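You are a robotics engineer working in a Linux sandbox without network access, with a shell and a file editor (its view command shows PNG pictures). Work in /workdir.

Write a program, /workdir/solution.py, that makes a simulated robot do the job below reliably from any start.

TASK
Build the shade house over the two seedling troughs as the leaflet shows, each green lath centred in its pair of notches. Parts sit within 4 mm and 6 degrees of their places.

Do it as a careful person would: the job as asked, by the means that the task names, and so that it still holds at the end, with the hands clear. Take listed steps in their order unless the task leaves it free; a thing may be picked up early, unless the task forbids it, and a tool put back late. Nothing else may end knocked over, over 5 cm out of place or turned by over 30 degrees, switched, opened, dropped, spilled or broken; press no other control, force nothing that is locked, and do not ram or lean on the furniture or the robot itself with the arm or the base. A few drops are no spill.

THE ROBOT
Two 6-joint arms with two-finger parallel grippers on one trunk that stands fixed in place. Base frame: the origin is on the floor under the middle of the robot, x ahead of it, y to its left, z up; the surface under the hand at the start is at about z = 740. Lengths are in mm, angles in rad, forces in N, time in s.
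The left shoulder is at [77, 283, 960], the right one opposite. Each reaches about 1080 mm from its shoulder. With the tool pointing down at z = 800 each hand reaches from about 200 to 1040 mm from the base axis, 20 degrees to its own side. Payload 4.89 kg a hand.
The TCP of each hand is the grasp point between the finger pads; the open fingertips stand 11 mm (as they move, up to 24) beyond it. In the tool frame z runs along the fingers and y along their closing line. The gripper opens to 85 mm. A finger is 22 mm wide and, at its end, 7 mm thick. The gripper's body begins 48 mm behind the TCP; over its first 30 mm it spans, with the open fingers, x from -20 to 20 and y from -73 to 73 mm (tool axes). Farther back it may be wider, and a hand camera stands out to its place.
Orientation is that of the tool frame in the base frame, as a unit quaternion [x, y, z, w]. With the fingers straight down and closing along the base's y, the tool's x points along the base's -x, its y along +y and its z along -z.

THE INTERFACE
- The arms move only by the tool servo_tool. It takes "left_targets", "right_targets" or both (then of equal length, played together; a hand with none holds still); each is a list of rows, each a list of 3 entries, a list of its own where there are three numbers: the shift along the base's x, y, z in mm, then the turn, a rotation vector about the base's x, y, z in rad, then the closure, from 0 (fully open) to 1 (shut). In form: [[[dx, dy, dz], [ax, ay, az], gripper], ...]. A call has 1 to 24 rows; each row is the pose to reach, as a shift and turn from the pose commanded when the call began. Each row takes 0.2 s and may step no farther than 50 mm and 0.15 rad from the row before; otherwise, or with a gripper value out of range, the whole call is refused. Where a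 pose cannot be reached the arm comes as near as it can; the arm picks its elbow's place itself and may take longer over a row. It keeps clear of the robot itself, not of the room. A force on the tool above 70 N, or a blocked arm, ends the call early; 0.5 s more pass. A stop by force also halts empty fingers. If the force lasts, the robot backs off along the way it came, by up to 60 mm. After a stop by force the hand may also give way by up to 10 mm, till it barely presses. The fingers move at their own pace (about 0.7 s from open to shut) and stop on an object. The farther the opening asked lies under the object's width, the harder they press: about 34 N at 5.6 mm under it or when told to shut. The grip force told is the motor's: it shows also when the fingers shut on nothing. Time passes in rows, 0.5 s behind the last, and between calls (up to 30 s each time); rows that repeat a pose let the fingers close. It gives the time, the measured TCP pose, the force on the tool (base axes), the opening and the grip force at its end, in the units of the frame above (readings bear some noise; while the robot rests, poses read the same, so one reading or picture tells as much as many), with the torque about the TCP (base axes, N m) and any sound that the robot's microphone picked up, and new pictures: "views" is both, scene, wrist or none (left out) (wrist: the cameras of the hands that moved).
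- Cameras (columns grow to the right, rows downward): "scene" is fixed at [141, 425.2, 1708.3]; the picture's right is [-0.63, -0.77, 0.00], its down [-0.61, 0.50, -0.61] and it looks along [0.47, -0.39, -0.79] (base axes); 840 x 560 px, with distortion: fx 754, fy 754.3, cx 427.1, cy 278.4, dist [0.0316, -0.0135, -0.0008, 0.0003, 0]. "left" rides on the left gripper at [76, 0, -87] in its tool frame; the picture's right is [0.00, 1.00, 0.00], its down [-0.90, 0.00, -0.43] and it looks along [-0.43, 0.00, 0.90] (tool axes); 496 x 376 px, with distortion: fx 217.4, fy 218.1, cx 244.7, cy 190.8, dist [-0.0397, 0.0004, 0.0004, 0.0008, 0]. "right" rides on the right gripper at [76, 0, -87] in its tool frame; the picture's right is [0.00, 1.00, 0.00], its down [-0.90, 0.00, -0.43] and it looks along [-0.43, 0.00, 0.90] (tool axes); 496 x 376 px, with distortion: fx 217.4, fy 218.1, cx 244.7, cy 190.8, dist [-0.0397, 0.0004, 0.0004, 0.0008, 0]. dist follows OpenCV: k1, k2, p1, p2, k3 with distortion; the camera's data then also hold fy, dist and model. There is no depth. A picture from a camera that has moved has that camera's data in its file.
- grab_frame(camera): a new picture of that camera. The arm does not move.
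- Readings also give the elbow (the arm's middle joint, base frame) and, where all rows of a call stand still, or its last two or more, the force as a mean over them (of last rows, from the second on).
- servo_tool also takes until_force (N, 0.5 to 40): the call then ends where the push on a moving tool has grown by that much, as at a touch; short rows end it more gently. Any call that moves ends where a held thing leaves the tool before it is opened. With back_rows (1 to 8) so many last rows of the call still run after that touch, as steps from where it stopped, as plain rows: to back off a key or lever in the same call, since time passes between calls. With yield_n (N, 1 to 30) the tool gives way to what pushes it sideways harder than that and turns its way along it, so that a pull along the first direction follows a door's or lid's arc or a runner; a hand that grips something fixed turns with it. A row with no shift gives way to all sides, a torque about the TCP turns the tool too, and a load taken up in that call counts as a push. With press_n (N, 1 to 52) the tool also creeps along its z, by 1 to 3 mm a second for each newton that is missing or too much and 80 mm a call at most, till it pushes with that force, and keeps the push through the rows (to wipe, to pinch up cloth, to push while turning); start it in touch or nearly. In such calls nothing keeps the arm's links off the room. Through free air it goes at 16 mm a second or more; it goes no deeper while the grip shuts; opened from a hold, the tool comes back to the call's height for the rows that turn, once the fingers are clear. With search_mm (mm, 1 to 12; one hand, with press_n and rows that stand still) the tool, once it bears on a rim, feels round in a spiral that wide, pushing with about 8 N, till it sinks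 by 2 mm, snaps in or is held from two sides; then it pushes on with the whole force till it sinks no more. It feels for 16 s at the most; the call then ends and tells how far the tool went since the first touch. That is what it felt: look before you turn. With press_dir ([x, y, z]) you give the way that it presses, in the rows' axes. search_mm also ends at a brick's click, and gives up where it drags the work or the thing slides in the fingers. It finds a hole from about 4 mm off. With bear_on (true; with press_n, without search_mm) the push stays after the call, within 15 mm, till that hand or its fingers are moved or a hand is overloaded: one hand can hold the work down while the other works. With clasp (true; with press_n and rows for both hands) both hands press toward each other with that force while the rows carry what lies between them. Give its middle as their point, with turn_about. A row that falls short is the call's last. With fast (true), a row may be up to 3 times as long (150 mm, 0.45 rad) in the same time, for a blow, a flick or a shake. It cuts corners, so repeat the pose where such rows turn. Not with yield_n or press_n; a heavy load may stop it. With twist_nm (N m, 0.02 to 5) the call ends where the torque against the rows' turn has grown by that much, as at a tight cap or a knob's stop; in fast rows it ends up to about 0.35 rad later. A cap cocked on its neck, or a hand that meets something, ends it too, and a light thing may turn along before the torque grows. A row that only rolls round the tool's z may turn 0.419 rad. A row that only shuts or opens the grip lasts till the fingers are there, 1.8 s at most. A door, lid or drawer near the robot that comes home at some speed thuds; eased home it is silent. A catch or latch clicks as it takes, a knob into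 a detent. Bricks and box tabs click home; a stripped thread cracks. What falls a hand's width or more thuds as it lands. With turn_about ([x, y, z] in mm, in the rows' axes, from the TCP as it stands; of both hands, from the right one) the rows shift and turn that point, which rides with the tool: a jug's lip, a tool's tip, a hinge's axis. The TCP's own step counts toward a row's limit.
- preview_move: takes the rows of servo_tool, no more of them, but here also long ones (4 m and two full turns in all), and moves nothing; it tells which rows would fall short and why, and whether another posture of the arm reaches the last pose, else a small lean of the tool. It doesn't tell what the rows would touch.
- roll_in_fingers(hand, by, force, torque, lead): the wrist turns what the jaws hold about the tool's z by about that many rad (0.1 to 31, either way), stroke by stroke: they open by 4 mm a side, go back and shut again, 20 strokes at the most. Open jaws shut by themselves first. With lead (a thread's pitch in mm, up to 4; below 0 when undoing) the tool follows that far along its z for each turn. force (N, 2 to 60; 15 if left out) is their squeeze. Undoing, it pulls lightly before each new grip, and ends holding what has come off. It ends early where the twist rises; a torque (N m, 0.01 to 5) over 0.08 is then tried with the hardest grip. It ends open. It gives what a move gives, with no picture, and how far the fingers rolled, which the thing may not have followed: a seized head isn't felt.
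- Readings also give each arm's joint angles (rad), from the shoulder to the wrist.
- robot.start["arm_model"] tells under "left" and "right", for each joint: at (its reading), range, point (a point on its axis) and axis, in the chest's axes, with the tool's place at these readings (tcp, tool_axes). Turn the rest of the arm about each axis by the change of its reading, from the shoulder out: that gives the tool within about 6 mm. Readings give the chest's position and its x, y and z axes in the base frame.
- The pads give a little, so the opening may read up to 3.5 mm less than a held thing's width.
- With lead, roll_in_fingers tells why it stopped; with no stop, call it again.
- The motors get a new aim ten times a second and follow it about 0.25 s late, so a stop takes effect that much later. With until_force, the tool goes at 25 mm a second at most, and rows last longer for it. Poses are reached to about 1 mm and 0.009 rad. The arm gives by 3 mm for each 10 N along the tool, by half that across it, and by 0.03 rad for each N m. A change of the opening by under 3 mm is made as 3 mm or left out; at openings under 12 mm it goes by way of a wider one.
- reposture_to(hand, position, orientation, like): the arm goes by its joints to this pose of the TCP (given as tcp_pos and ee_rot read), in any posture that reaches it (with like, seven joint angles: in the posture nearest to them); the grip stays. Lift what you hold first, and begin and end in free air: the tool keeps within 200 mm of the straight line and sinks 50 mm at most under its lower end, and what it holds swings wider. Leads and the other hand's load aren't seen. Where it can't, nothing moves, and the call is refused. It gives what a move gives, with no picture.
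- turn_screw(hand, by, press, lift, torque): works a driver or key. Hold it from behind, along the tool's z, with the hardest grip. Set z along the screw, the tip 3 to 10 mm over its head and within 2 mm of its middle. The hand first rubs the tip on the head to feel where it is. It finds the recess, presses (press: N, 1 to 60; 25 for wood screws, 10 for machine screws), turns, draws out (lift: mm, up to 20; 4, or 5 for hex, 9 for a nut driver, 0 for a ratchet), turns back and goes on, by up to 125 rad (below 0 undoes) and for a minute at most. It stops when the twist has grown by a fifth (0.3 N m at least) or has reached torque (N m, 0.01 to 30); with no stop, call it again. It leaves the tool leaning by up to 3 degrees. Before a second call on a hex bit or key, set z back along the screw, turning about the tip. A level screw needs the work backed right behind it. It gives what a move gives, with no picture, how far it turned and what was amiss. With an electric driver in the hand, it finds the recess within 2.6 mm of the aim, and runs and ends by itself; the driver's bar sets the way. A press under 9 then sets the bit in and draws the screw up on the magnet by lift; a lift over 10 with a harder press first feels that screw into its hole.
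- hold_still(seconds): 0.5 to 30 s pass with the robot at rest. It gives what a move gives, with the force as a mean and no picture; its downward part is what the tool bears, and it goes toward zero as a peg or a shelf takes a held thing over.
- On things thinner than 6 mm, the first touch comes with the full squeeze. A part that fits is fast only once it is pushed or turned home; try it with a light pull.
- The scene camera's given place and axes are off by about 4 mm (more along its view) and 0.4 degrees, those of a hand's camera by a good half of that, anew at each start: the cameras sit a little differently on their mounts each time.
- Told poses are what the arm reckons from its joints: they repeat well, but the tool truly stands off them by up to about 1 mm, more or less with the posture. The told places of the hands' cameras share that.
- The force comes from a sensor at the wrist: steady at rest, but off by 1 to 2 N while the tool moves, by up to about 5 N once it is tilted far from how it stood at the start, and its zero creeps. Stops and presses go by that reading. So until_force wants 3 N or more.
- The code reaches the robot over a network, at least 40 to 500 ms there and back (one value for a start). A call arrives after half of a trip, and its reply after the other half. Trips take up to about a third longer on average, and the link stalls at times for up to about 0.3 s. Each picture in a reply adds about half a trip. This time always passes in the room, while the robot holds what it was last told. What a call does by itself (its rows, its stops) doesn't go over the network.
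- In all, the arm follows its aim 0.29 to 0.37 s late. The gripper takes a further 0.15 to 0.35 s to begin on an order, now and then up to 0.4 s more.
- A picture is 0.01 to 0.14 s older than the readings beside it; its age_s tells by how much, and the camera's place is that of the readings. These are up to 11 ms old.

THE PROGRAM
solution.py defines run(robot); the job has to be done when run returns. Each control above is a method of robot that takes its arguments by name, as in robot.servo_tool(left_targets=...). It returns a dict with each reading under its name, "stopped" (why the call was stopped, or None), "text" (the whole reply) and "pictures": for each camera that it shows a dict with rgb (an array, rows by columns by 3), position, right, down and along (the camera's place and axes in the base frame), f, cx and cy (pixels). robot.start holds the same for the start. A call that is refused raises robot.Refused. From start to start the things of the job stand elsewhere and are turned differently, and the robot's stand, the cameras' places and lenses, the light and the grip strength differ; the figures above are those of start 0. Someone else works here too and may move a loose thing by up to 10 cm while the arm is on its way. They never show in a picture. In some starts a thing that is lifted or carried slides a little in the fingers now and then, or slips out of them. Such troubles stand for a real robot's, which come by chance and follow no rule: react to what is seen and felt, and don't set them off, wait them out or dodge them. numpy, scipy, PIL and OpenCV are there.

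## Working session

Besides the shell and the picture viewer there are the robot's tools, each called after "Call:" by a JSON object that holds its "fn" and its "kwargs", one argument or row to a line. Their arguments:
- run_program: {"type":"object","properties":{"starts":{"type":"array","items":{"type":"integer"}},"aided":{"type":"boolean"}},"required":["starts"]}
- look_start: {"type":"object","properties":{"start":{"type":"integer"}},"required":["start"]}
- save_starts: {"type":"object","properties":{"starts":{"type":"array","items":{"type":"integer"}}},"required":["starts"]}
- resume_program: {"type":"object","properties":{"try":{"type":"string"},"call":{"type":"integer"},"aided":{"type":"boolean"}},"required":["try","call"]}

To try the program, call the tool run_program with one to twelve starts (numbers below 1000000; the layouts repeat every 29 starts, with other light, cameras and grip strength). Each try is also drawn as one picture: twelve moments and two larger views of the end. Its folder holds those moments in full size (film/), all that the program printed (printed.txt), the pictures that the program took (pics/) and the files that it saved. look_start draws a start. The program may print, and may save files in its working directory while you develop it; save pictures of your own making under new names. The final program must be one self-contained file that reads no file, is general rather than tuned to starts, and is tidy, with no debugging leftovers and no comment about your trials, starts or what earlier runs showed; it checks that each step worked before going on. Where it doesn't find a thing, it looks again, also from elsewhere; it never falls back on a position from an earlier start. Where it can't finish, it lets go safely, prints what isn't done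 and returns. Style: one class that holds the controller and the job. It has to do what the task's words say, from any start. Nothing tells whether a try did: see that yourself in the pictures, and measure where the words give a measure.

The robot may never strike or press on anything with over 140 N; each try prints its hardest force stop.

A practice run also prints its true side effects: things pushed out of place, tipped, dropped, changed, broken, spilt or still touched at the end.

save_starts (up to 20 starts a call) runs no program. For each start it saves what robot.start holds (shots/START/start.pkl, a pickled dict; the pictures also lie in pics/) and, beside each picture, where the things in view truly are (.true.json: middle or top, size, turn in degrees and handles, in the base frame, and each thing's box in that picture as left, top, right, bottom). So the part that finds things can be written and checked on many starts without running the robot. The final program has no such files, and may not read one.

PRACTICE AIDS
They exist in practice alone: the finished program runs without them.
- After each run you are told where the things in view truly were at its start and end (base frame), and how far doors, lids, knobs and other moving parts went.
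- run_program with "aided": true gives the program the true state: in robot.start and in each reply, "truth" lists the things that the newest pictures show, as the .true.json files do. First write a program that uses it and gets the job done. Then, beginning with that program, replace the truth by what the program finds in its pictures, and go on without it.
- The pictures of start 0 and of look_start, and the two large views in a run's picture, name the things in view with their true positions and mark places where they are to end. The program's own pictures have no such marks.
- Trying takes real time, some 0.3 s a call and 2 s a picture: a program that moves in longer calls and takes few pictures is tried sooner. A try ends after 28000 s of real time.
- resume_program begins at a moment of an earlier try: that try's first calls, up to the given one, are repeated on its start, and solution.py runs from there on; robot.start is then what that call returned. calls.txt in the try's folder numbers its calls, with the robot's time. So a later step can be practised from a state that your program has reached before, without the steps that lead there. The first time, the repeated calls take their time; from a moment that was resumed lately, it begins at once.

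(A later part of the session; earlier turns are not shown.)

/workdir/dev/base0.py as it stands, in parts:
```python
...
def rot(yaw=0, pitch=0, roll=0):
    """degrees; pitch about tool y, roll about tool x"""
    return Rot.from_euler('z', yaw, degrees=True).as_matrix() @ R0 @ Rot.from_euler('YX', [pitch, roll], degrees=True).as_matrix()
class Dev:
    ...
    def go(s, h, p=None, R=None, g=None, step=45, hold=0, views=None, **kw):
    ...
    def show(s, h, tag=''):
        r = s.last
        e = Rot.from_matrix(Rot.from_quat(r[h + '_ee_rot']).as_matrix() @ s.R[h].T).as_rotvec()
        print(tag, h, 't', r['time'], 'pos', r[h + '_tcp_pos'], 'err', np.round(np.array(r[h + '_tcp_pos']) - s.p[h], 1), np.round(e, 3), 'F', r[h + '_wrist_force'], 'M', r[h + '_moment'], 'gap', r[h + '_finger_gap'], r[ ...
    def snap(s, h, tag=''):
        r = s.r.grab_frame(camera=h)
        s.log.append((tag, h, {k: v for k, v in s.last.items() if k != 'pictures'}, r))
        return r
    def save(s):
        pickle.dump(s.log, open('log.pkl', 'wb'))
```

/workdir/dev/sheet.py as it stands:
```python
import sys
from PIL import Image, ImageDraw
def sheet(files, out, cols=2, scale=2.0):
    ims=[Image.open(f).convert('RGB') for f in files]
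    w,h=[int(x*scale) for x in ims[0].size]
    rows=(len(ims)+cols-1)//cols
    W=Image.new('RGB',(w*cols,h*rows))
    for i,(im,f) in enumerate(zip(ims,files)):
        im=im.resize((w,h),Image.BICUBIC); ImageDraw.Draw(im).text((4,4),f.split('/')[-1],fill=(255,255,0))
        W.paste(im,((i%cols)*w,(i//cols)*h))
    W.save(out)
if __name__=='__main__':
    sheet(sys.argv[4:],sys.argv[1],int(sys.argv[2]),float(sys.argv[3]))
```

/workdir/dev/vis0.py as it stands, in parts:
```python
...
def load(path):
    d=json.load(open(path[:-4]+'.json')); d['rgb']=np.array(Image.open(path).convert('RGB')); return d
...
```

View /workdir/v/a.png

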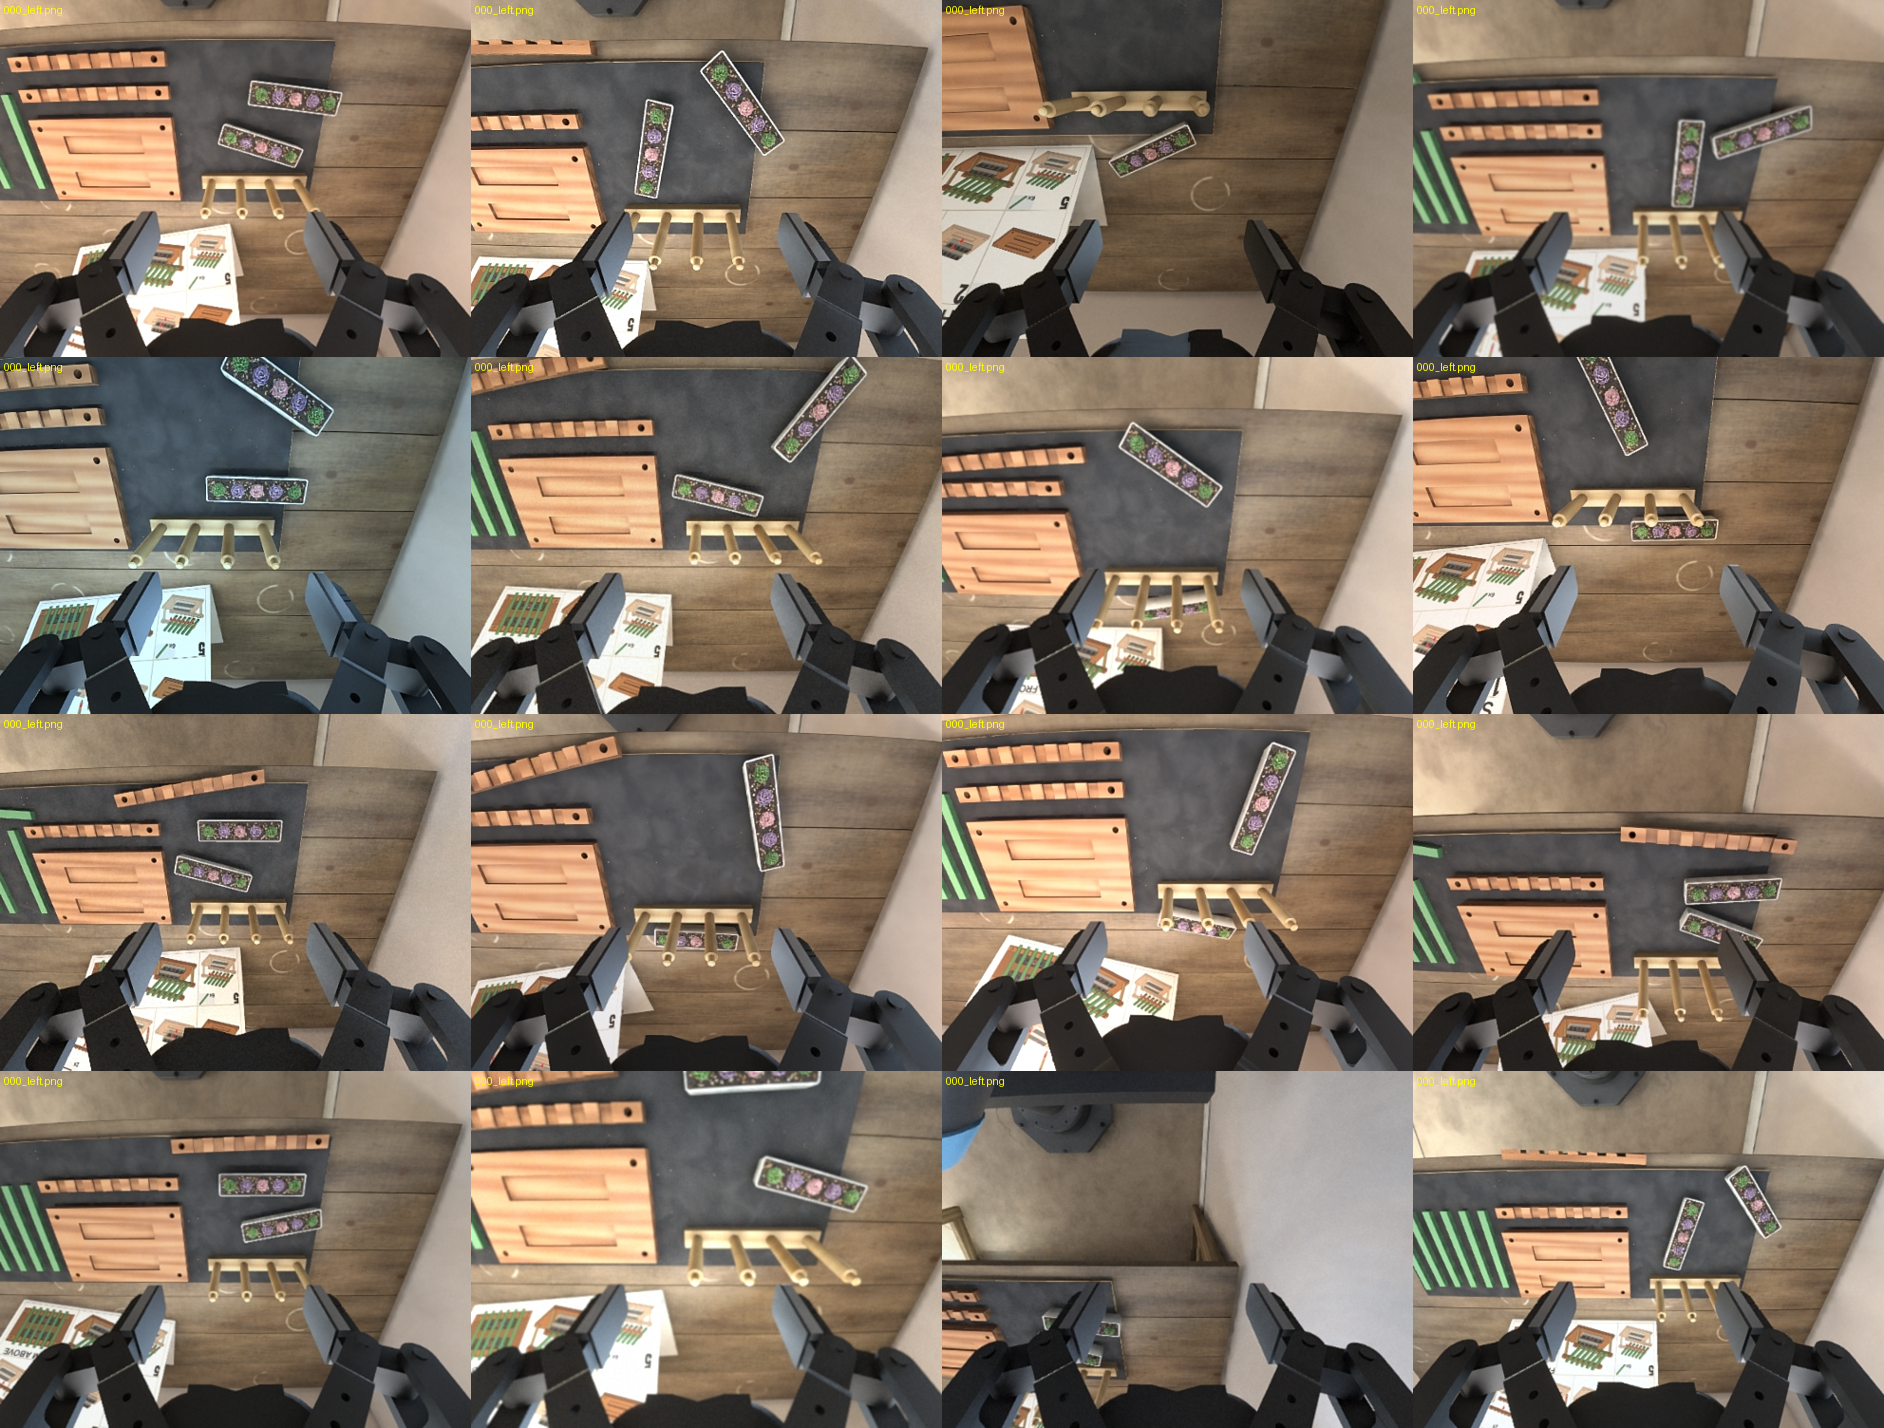

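View /workdir/v/b.png

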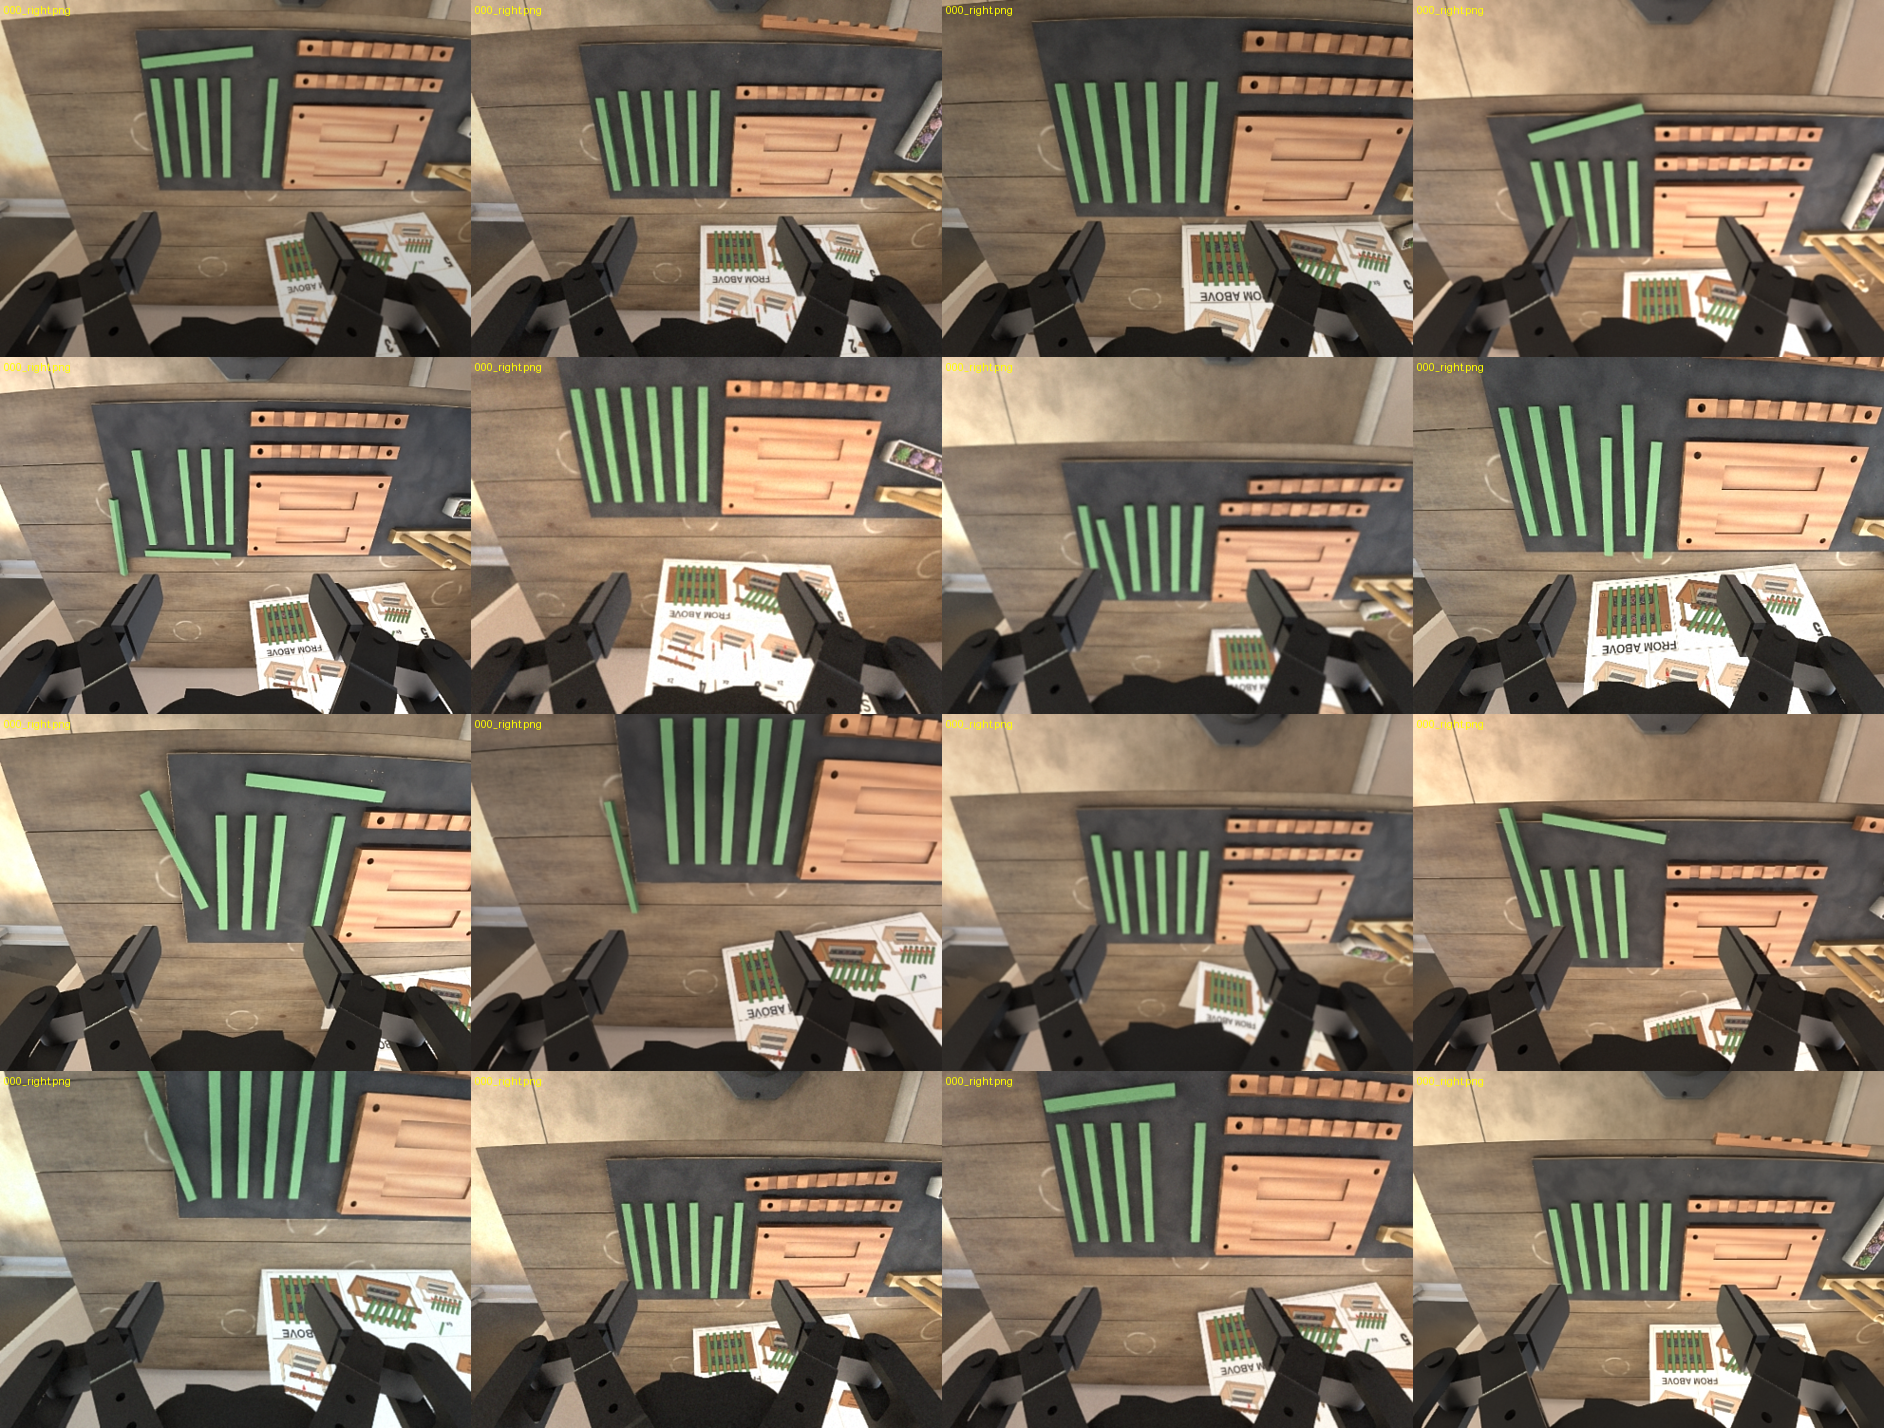

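```bash
cd /workdir; cat > dev/m2.py <<'EOF'
import pickle, numpy as np
from scipy.spatial.transform import Rotation as Rot
A=[];B=[];Q=[]
for s in range(32):
    st=pickle.load(open(f'shots/{s}/start.pkl','rb'))
    for h in ['left','right']:
        p=st['pictures'][h]; Rc=np.array([p['right'],p['down'],p['along']]).T
        Rt=Rot.from_quat(st[h+'_ee_rot']).as_matrix(); t=np.array(st[h+'_tcp_pos'])
        A.append(np.r_[Rt.T@(p['position']-t),(Rt.T@Rc).T.ravel()])
        m=st['arm_model'][h]; Rt=np.array(m['tool_axes']).T; t=np.array(m['tcp'])+[0,0,960]
        B.append(np.r_[Rt.T@(p['position']-t),(Rt.T@Rc).T.ravel()])
np.set_printoptions(precision=4,suppress=True,linewidth=200)
for X in (A,B): print(np.mean(X,0),np.std(X,0),sep='\n')
EOF
python3 dev/m2.py
cat dev/base0.py > solution.py; cat >> solution.py <<'EOF'

def run(robot):
    d = Dev(robot)
    def fine(h, p, R, n=4):
        p = np.array(p, float)
        d.go(h, p, R)
        for i in range(n):
            r = d.last
            ep = p - r[h + '_tcp_pos']; ew = Rot.from_matrix(R @ Rot.from_quat(r[h + '_ee_rot']).as_matrix().T).as_rotvec()
            print('  fine', i, r['time'], np.round(ep, 1), np.round(ew, 3), r[h + '_joint angles'])
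            if i == 0: d.go(h, hold=2)
            else: d.go(h, d.p[h] + ep, Rot.from_rotvec(ew).as_matrix() @ d.R[h])
    d.go('right', [550, -450, 1050], rot(0))
    for yaw in (0, 80, -80, -160):
        fine('left', [660, 0, 900], rot(yaw), 5); d.snap('left', 'cal')
    d.go('left', [660, 0, 900], rot(-80))
    d.go('left', [700, 0, 900], rot(0, 25)); d.snap('left', 'cal')
    d.go('left', [640, 0, 850], rot(0, -20)); d.snap('left', 'cal')
    d.go('left', [550, 120, 1000], rot(-90))
    # look at the left hand from the right
    d.go('right', [550, -130, 1040], rot(90, -62), hold=2); d.show('right'); d.snap('right', 'hand')
    d.go('left', g=1 - 50 / 85, hold=4); d.show('left'); d.snap('right', 'hand'); d.snap('left', 'g')
    d.go('left', g=1 - 18 / 85, hold=4); d.show('left'); d.snap('right', 'hand'); d.snap('left', 'g')
    d.go('left', R=rot(0), hold=2); d.snap('right', 'hand')
    d.go('left', g=1, hold=4); d.show('left'); d.snap('left', 'g')
    d.go('left', g=1 - 30 / 85, hold=0); d.show('left'); d.snap('left', 'g')
    d.go('right', [550, -450, 1050], rot(0))
    # post
    d.go('left', [725, 208, 950], rot(0), hold=2); d.snap('left', 'post')
    d.go('left', [725, 208, 868], hold=2); d.show('left'); d.snap('left', 'post')
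    d.go('left', g=1 - 10 / 85); d.show('left'); d.snap('left', 'post')
    for i in range(3):
        d.go('left', d.p['left'] + [0, 0, 4], hold=2); d.show('left')
    d.go('left', d.p['left'] + [0, 0, 40], hold=2); d.show('left'); d.snap('left', 'post')
    d.go('left', [610, 120, 920], hold=2); d.show('left'); d.snap('left', 'post')
    d.go('right', [610, -30, 880], rot(90, -50), hold=2); d.show('right'); d.snap('right', 'post')
    d.go('left', [610, 120, 890], hold=2); d.show('left'); d.snap('left', 'post'); d.snap('right', 'post')
    d.go('left', [610, 120, 865], until_force=8, step=5); d.show('left'); d.snap('left', 'post'); d.snap('right', 'post')
    print(d.last['text'][:200])
    d.last = robot.servo_tool(left_targets=[[[0, 0, 0], [0, 0, 0], d.g['left']]] * 3, press_n=12, search_mm=4); d.show('left'); print(d.last['text'])
    d.snap('left', 'post'); print(d.snap('right', 'post')['truth'])
    d.p['left'] = np.array(d.last['left_tcp_pos'])
    d.go('left', g=1 - 30 / 85); d.show('left')
    d.go('left', d.p['left'] + [0, 0, 80], hold=2); d.show('left'); d.snap('left', 'post'); print(d.snap('right', 'post')['truth'])
    d.save()
EOF
```

```text
[ 75.6892   0.2462 -86.4046  -0.       1.       0.0002  -0.9026   0.0001  -0.4304  -0.4304  -0.0001   0.9026]
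[0.3989 1.2057 0.4578 0.0012 0.     0.0009 0.0005 0.0011 0.0009 0.0009 0.001  0.0005]
[ 75.6945   0.2931 -86.4132   0.0002   1.       0.0002  -0.9026   0.0002  -0.4304  -0.4304  -0.0001   0.9026]
[0.3616 1.2183 0.4536 0.001  0.     0.0009 0.0004 0.0009 0.0007 0.0007 0.001  0.0004]
```

Call:
{"fn": "run_program", "kwargs": {
  "starts": [0],
  "aided": true
}}

```text
start 0: the program ran to its end; ended at 130 s after 78 calls; force stops 0; side effects: none; picture: runs/005_start0/film.png
truly, at the start (base frame, mm): seedling trough middle [495.0, 376.0, 772.0], turned 87.0 degrees; seedling trough middle [607.0, 340.0, 772.0], turned 87.0 degrees; round post middle [725.0, 388.0, 825.0], turned -90.0 degrees; round post middle [725.0, 328.0, 825.0], turned -90.0 degrees; round post middle [725.0, 268.0, 825.0], turned -90.0 degrees; round post middle [725.0, 208.0, 825.0], turned -90.0 degrees; notched beam middle [549.0, -2.0, 761.0], turned -90.0 degrees; notched beam middle [496.0, -2.0, 761.0], turned -90.0 degrees; green lath middle [645.0, -182.0, 757.0], turned -90.0 degrees; green lath middle [645.0, -226.0, 757.0], turned -90.0 degrees; green lath middle [645.0, -270.0, 757.0], turned -90.0 degrees; green lath middle [645.0, -314.0, 757.0], turned -90.0 degrees; green lath middle [645.0, -358.0, 757.0], turned -90.0 degrees; green lath middle [645.0, -402.0, 757.0], turned -90.0 degrees; shade house leaflet middle [929.0, -90.0, 873.0], turned -88.0 degrees; shade house floor middle [680.0, -2.0, 762.0], turned -90.0 degrees
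truly, at the end (base frame, mm): seedling trough middle [495.0, 376.0, 772.0], turned 87.0 degrees; seedling trough middle [607.0, 340.0, 772.0], turned 87.0 degrees; round post middle [725.0, 388.0, 825.0], turned -90.0 degrees; round post middle [725.0, 328.0, 825.0], turned -90.0 degrees; round post middle [725.0, 268.0, 825.0], turned -90.0 degrees; round post middle [610.0, 120.0, 827.0], turned -73.0 degrees; notched beam middle [549.0, -2.0, 761.0], turned -90.0 degrees; notched beam middle [496.0, -2.0, 761.0], turned -90.0 degrees; green lath middle [645.0, -182.0, 757.0], turned -90.0 degrees; green lath middle [645.0, -226.0, 757.0], turned -90.0 degrees; green lath middle [645.0, -270.0, 757.0], turned -90.0 degrees; green lath middle [645.0, -314.0, 757.0], turned -90.0 degrees; green lath middle [645.0, -358.0, 757.0], turned -90.0 degrees; green lath middle [645.0, -402.0, 757.0], turned -90.0 degrees; black potting board middle [625.0, -2.0, 755.0], turned -90.0 degrees; shade house floor middle [680.0, -2.0, 762.0], turned -90.0 degrees
719, 2.192, 1.571, 0.304]
 left t 128.6 pos [610.1, 120.3, 944.0] err [-0.4  0.3 -3.5] [0.    0.    0.006] F [-0.2, 0.3, -0.3] M [-0.05, -0.03, 0.0] gap 29.6 0.2 q [0.283, 0.38, 0.0, 1.635, 2.014, 1.571, 0.286]
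[{'name': 'seedling trough', 'centre': [495.0, 376.0, 772.0], 'size': [160.0, 40.0, 40.0], 'yaw': 87.0, 'tilt': 0, 'foot_top_z': [752.0, 792.0]}, {'name': 'seedling trough', 'centre': [607.0, 340.0, 772.0], 'size': [160.0, 40.0, 40.0], 'yaw': 87.0, 'tilt': 0, 'foot_top_z': [752.0, 792.0]}, {'name': 'round post', 'centre': [725.0, 388.0, 825.0], 'size': [18.0, 18.0, 138.0], 'yaw': -90.0, 'tilt': 0, 'foot_top_z': [756.0, 894.0]}, {'name': 'round post', 'centre': [725.0, 328.0, 825.0], 'size': [18.0, 18.0, 138.0], 'yaw': -90.0, 'tilt': 0, 'foot_top_z': [756.0, 894.0]}, {'name': 'round post', 'centre': [725.0, 268.0, 825.0], 'size': [18.0, 18.0, 138.0], 'yaw': -90.0, 'tilt': 0, 'foot_top_z': [756.0, 894.0]}, {'name': 'round post', 'centre': [610.0, 120.0, 827.0], 'size': [18.0, 18.0, 138.0], 'yaw': -73.0, 'tilt': 0, 'foot_top_z': [758.0, 896.0]}, {'name': 'notched beam', 'centre': [549.0, -2.0, 761.0], 'size': [280.0, 22.0, 18.0], 'yaw': -90.0, 'tilt': 0, 'foot_top_z': [752.0, 770.0]}, {'name': 'notched beam', 'centre': [496.0, -2.0, 761.0], 'size': [280.0, 22.0, 18.0], 'yaw': -90.0, 'tilt': 0, 'foot_top_z': [752.0, 770.0]}, {'name': 'green lath', 'centre': [645.0, -182.0, 757.0], 'size': [16.0, 200.0, 11.0], 'yaw': -90.0, 'tilt': 0, 'foot_top_z': [752.0, 763.0]}, {'name': 'green lath', 'centre': [645.0, -226.0, 757.0], 'size': [16.0, 200.0, 11.0], 'yaw': -90.0, 'tilt': 0, 'foot_top_z': [752.0, 763.0]}, {'name': 'green lath', 'centre': [645.0, -270.0, 757.0], 'size': [16.0, 200.0, 11.0], 'yaw': -90.0, 'tilt': 0, 'foot_top_z': [752.0, 763.0]}, {'name': 'green lath', 'centre': [645.0, -314.0, 757.0], 'size': [16.0, 200.0, 11.0], 'yaw': -90.0, 'tilt': 0, 'foot_top_z': [752.0, 763.0]}, {'name': 'green lath', 'centre': [645.0, -358.0, 757.0], 'size': [16.0, 200.0, 11.0], 'yaw': -90.0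, 'tilt': 0, 'foot_top_z': [752.0, 763.0]}, {'name': 'green lath', 'centre': [645.0, -402.0, 757.0], 'size': [16.0, 200.0, 11.0], 'yaw': -90.0, 'tilt': 0, 'foot_top_z': [752.0, 763.0]}, {'name': 'black potting board', 'centre': [625.0, -2.0, 755.0], 'size': [860.0, 320.0, 30.0], 'yaw': -90.0, 'tilt': 0, 'foot_top_z': [740.0, 770.0]}, {'name': 'shade house floor', 'centre': [680.0, -2.0, 762.0], 'size': [280.0, 176.0, 20.0], 'yaw': -90.0, 'tilt': 0, 'foot_top_z': [752.0, 772.0]}]
```

```bash
cd /workdir/runs/005_start0; grep -v "^\[{" printed.txt | cut -c1-260 | head -90; python3 - <<'EOF'
import pickle, numpy as np
from scipy.spatial.transform import Rotation as Rot
np.set_printoptions(precision=4,suppress=True,linewidth=200)
for tag,h,last,r in pickle.load(open('log.pkl','rb')):
    p=r['pictures'][h]; Rc=np.array([p['right'],p['down'],p['along']]).T
    Rt=Rot.from_quat(last[h+'_ee_rot']).as_matrix(); t=np.array(last[h+'_tcp_pos'])
    print(tag,h,np.round(Rt.T@(p['position']-t),1),(Rt.T@Rc).T.ravel()[[0,2,6,7]])
EOF
ls pics | grep png | tr '\n' ' '
```

```text
  fine 0 4.5 [0.2 0.4 0.1] [ 0.     0.    -0.002] [0.428, 0.658, 0.0, 1.318, 1.974, 1.571, 0.428]
  fine 1 6.1 [0.2 0.3 0.2] [ 0.     0.    -0.002] [0.428, 0.658, 0.0, 1.319, 1.976, 1.571, 0.428]
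  fine 2 7.3 [-0.5 -0.4  0.1] [ 0.     0.    -0.002] [0.426, 0.658, 0.0, 1.318, 1.976, 1.571, 0.428]
  fine 3 8.4 [0.4 0.5 0.2] [0.    0.    0.008] [0.428, 0.658, 0.0, 1.319, 1.976, 1.571, 0.419]
  fine 4 9.6 [-0.1 -0.1 -0.5] [ 0.     0.    -0.002] [0.426, 0.656, 0.0, 1.318, 1.976, 1.571, 0.428]
  fine 0 14.1 [-0.3 -0.1  0.3] [-0.    -0.003  0.004] [0.426, 0.658, 0.0, 1.318, 1.974, 1.571, 1.82]
  fine 1 15.7 [-0.3 -0.1  0.3] [-0.    -0.003  0.005] [0.426, 0.658, 0.0, 1.318, 1.974, 1.571, 1.819]
  fine 2 16.9 [ 0.4  0.2 -0.6] [ 0.     0.    -0.006] [0.428, 0.658, 0.0, 1.316, 1.974, 1.571, 1.827]
  fine 3 18.1 [0.3 0.3 0.3] [-0.    -0.003 -0.003] [0.428, 0.658, 0.0, 1.318, 1.974, 1.571, 1.827]
  fine 4 19.2 [-0.4 -0.6  0.2] [-0.    -0.003  0.005] [0.426, 0.658, 0.0, 1.318, 1.974, 1.571, 1.817]
  fine 0 25.9 [0.2 0.1 0.4] [-0.     0.003  0.003] [0.428, 0.656, 0.0, 1.321, 1.981, 1.573, -0.972]
  fine 1 27.5 [0.2 0.1 0.5] [ 0.001  0.002 -0.002] [0.428, 0.656, 0.0, 1.321, 1.979, 1.571, -0.969]
  fine 2 28.6 [ 0.2  0.4 -0.6] [ 0.001  0.002 -0.002] [0.428, 0.656, 0.0, 1.319, 1.977, 1.571, -0.969]
  fine 3 29.8 [-0.1 -0.3  0.1] [-0.003 -0.003  0.008] [0.426, 0.66, 0.0, 1.314, 1.969, 1.573, -0.976]
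  fine 4 31.0 [ 0.  -0.2  0. ] [-0.003 -0.003 -0.004] [0.428, 0.66, 0.0, 1.314, 1.97, 1.573, -0.967]
  fine 0 35.6 [-0.5  0.4  0.3] [ 0.002 -0.002  0.001] [0.426, 0.658, 0.0, 1.316, 1.976, 1.569, -2.368]
  fine 1 37.2 [-0.5  0.4  0.3] [ 0.003 -0.004  0.001] [0.426, 0.658, 0.0, 1.316, 1.974, 1.567, -2.368]
  fine 2 38.3 [ 0.1 -0.2  0.1] [-0.003  0.004  0.001] [0.428, 0.656, 0.0, 1.321, 1.979, 1.576, -2.367]
  fine 3 39.5 [ 0.2 -0.2  0.2] [-0.003  0.004  0.001] [0.428, 0.656, 0.0, 1.321, 1.979, 1.576, -2.367]
  fine 4 40.7 [ 0.3 -0.3 -0.7] [ 0.003 -0.004  0.001] [0.426, 0.656, 0.0, 1.319, 1.974, 1.567, -2.368]
 right t 59.2 pos [549.7, -129.9, 1039.7] err [-0.3  0.1 -0.3] [ 0.002  0.001 -0.002] F [0.9, -1.3, -0.6] M [0.15, 0.03, 0.04] gap 85.3 0.0 q [-0.119, 0.11, 0.0, 2.018, 1.908, 0.499, -1.819]
 left t 62.2 pos [550.2, 119.8, 1000.0] err [ 0.2 -0.2  0. ] [-0.003 -0.     0.003] F [0.6, -0.3, -0.1] M [0.05, 0.08, -0.01] gap 50.5 0.1 q [0.312, 0.213, 0.0, 1.705, 1.92, 1.567, -1.257]
 left t 65.6 pos [550.2, 119.8, 1000.0] err [ 0.2 -0.2  0. ] [-0.003 -0.     0.003] F [0.6, -0.3, 0.0] M [0.04, 0.09, -0.01] gap 18.3 0.2 q [0.312, 0.213, 0.0, 1.705, 1.92, 1.567, -1.257]
 left t 73.2 pos [550.1, 119.7, 1000.2] err [ 0.1 -0.3  0.2] [ 0.002 -0.004 -0.002] F [0.1, -0.4, 0.6] M [0.06, 0.02, -0.01] gap 0.0 24.4 q [0.316, 0.213, 0.0, 1.705, 1.922, 1.573, 0.312]
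 left t 75.4 pos [550.1, 119.7, 1000.2] err [ 0.1 -0.3  0.2] [ 0.002 -0.004 -0.002] F [0.2, -0.6, 0.6] M [0.09, 0.03, -0.02] gap 29.9 0.0 q [0.316, 0.213, 0.0, 1.705, 1.922, 1.573, 0.312]
 left t 84.4 pos [725.5, 207.6, 868.1] err [ 0.5 -0.4  0.1] [ 0.     0.    -0.002] F [-0.5, -0.3, 0.3] M [0.05, -0.06, 0.01] gap 29.9 0.0 q [0.117, 0.618, 0.0, 1.477, 2.094, 1.571, 0.113]
 left t 86.5 pos [725.4, 207.6, 868.3] err [ 0.4 -0.4  0.3] [ 0.     0.    -0.002] F [-0.8, -0.3, 0.5] M [0.03, -0.09, 0.0] gap 18.0 22.9 q [0.115, 0.618, 0.0, 1.477, 2.094, 1.571, 0.113]
 left t 88.5 pos [725.5, 207.7, 871.8] err [ 0.5 -0.3 -0.2] [ 0.     0.    -0.002] F [-0.1, -0.3, -0.1] M [0.05, -0.01, 0.0] gap 18.0 22.2 q [0.115, 0.614, 0.0, 1.473, 2.087, 1.571, 0.113]
 left t 90.1 pos [725.4, 207.6, 875.7] err [ 0.4 -0.4 -0.3] [ 0.     0.    -0.002] F [-0.5, -0.3, 0.6] M [0.05, -0.05, -0.02] gap 18.0 23.0 q [0.115, 0.609, 0.0, 1.47, 2.079, 1.571, 0.113]
 left t 91.7 pos [725.3, 207.6, 879.5] err [ 0.3 -0.4 -0.5] [ 0.     0.    -0.002] F [-0.3, -0.2, -0.4] M [0.04, -0.04, -0.02] gap 18.0 23.4 q [0.115, 0.604, 0.0, 1.466, 2.072, 1.571, 0.113]
 left t 93.3 pos [725.1, 207.5, 920.5] err [ 0.1 -0.5  0.5] [ 0.     0.    -0.002] F [-0.7, -0.2, -0.5] M [0.03, -0.1, -0.03] gap 18.0 22.7 q [0.117, 0.562, 0.0, 1.422, 1.983, 1.571, 0.113]
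 left t 95.9 pos [609.6, 120.2, 920.0] err [-0.4  0.2  0. ] [ 0.     0.    -0.002] F [0.1, -0.1, 0.0] M [0.02, 0.03, -0.01] gap 18.0 23.0 q [0.284, 0.407, 0.0, 1.665, 2.072, 1.571, 0.283]
 right t 100.3 pos [609.6, -29.9, 879.5] err [-0.4  0.1 -0.5] [ 0.003 -0.001  0.001] F [0.1, -0.8, -0.8] M [0.13, -0.02, -0.02] gap 85.3 0.0 q [0.126, 0.55, 0.0, 1.901, 2.601, 0.705, -1.377]
 left t 102.3 pos [610.3, 120.2, 890.1] err [0.3 0.2 0.1] [ 0.     0.    -0.002] F [0.6, -1.1, 0.9] M [0.16, 0.09, 0.01] gap 18.0 22.9 q [0.283, 0.443, 0.0, 1.698, 2.142, 1.571, 0.281]
STOP stopped in row 5 (left hand): the force on the tool changed by as much as was asked; the commanded pose now lies on the row's line, as far along as the tool got
 left t 105.2 pos [610.5, 119.5, 869.9] err [0. 0. 0.] [0. 0. 0.] F [0.4, 0.0, 1.0] M [0.0, -0.01, 0.01] gap 18.0 22.9 q [0.284, 0.471, 0.0, 1.717, 2.189, 1.571, 0.283]
time: 105.2
left_tcp_pos: [610.5, 119.5, 869.9]
left_ee_rot: [0.001, 1.0, 0.0, 0.0]
left_wrist_force: [0.4, 0.0, 1.0]
left_moment: [0.0, -0.01, 0.01]
left_finger_gap: 18.0
left_gripper_force: 22.9
lef
 left t 123.6 pos [610.5, 120.0, 867.5] err [ 0.   0.5 -2.4] [-0.002 -0.002  0.022] F [-1.1, -1.1, 9.1] M [-0.03, 0.0, -0.03] gap 17.7 22.9 q [0.283, 0.475, 0.0, 1.721, 2.196, 1.571, 0.304]
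time: 123.6
left_tcp_pos: [610.5, 120.0, 867.5]
left_ee_rot: [-0.01, 1.0, -0.001, 0.001]
left_wrist_force: [-1.1, -1.1, 9.1]
left_mean force: [-0.34, 0.31, 7.9]
left_moment: [-0.03, 0.0, -0.03]
left_finger_gap: 17.7
left_gripper_force: 22.9
left_joint angles: [0.283, 0.475, 0.0, 1.721, 2.196, 1.571, 0.304]
left_elbow: [244.2, 359.1, 1338.1]
right_tcp_pos: [609.4, -30.2, 879.7]
right_ee_rot: [0.641, -0.64, -0.3, -0.3]
right_wrist_force: [0.4, -0.8, -0.4]
right_mean force: [0.41, -0.81, -0.53]
right_moment: [0.09, 0.0, -0.01]
right_finger_gap: 85.3
right_gripper_force: 0.1
right_joint angles: [0.124, 0.55, 0.0, 1.902, 2.601, 0.705, -1.377]
right_elbow: [279.9, -384.9, 1322.0]
left joints allow a turn about the tool's z of: [3.316, -2.618]
the left tool went since the first touch: [0.2, 0.2, -2.5]
chest position: [-0.2, -0.1, 960.1]
chest axes: [[1.0, 0.0, 0.0002], [0.0, 1.0, 0.0001], [-0.0002, -0.0001, 1.0]]
 left t 126.7 pos [610.6, 120.1, 867.5] err [0.1 0.1 0. ] [0.    0.    0.022] F [-0.4, -0.1, 0.1] M [0.0, -0.06, -0.02] gap 29.6 0.1 q [0.283, 0.475, 0.0, 1.719, 2.192, 1.571, 0.304]
 left t 128.6 pos [610.1, 120.3, 944.0] err [-0.4  0.3 -3.5] [0.    0.    0.006] F [-0.2, 0.3, -0.3] M [-0.05, -0.03, 0.0] gap 29.6 0.2 q [0.283, 0.38, 0.0, 1.635, 2.014, 1.571, 0.286]
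cal left [ 75.2   1.8 -86.9] [-0.0021  0.0008 -0.4308 -0.0017]
cal left [ 75.2   1.7 -86.9] [-0.0015  0.0005 -0.4294 -0.0011]
cal left [ 75.5   1.6 -86.7] [-0.0021 -0.0008 -0.4316 -0.0002]
cal left [ 75.2   1.4 -86.7] [-0.0008 -0.0011 -0.4288  0.0007]
cal left [ 75.3   1.5 -86.8] [-0.001   0.0004 -0.432  -0.0008]
cal left [ 75.5   1.6 -86.4] [-0.0017  0.0004 -0.4299 -0.0011]
hand right [ 75.8  -1.1 -86. ] [ 0.0001  0.0004 -0.4293 -0.0003]
hand right [ 75.8  -1.1 -85.9] [ 0.0001  0.0005 -0.4292 -0.0003]
g left [ 75.5   1.4 -86.8] [-0.0023 -0.0008 -0.4315 -0.0002]
hand right [ 75.8  -1.1 -85.9] [ 0.0001  0.0005 -0.4292 -0.0003]
g left [ 75.5   1.5 -86.8] [-0.0024 -0.0008 -0.4315 -0.0002]
hand right [ 75.8  -1.1 -85.9] [ 0.0001  0.0005 -0.4293 -0.0003]
g left [ 75.3   1.5 -86.6] [-0.0012  0.0014 -0.4305 -0.0017]
g left [ 75.3   1.5 -86.6] [-0.0012  0.0014 -0.4305 -0.0017]
post left [ 75.3   1.  -86.8] [-0.0013 -0.0001 -0.4306 -0.0003]
post left [ 75.5   1.2 -86.7] [-0.0011  0.0004 -0.4306 -0.0008]
post left [ 75.4   1.2 -86.6] [-0.0011  0.0005 -0.4306 -0.0009]
post left [ 75.2   1.4 -86.6] [-0.001   0.     -0.4306 -0.0004]
post left [ 75.2   1.1 -86.5] [-0.0011  0.     -0.4307 -0.0005]
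post right [ 76.2  -0.7 -86.3] [-0.0011  0.0019 -0.4295 -0.0023]
post left [ 75.5   1.4 -86.8] [-0.0008  0.     -0.4306 -0.0004]
post right [ 76.3  -1.  -86.1] [ 0.0008 -0.0003 -0.4305  0.0006]
post left [ 75.6   1.8 -86.8] [-0.001   0.0002 -0.4312 -0.0006]
post right [ 76.2  -0.8 -86.2] [ 0.      0.0016 -0.4288 -0.0014]
post left [ 75.2   1.1 -87. ] [-0.0002 -0.     -0.4299 -0.0001]
post right [ 76.2  -0.7 -86.2] [-0.001   0.0024 -0.4295 -0.0026]
post left [ 75.3   1.5 -87.2] [-0.0015  0.0006 -0.4307 -0.0012]
post right [ 76.2  -0.8 -86.3] [ 0.0001  0.0015 -0.4288 -0.0014]
000_left.png 000_right.png 000_scene.png 009_left.png 018_left.png 027_left.png 035_left.png 040_left.png 042_left.png 046_right.png 049_right.png 050_left.png 052_right.png 053_left.png 056_right.png 058_left.png 060_left.png 065_left.png 067_left.png 069_left.png 075_left.png 078_left.png 081_right.png 083_left.png 084_right.png 086_left.png 087_right.png 091_left.png 092_right.png 095_left.png 096_right.png 
```

```bash
cd /workdir; P=runs/005_start0/pics
python3 dev/sheet.py v/a.png 2 1.8 $P/046_right.png $P/049_right.png $P/052_right.png $P/056_right.png
python3 dev/sheet.py v/b.png 3 1.3 $P/053_left.png $P/058_left.png $P/065_left.png $P/069_left.png $P/078_left.png $P/083_left.png $P/081_right.png $P/084_right.png $P/095_left.png
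```

```text
(no output)
```

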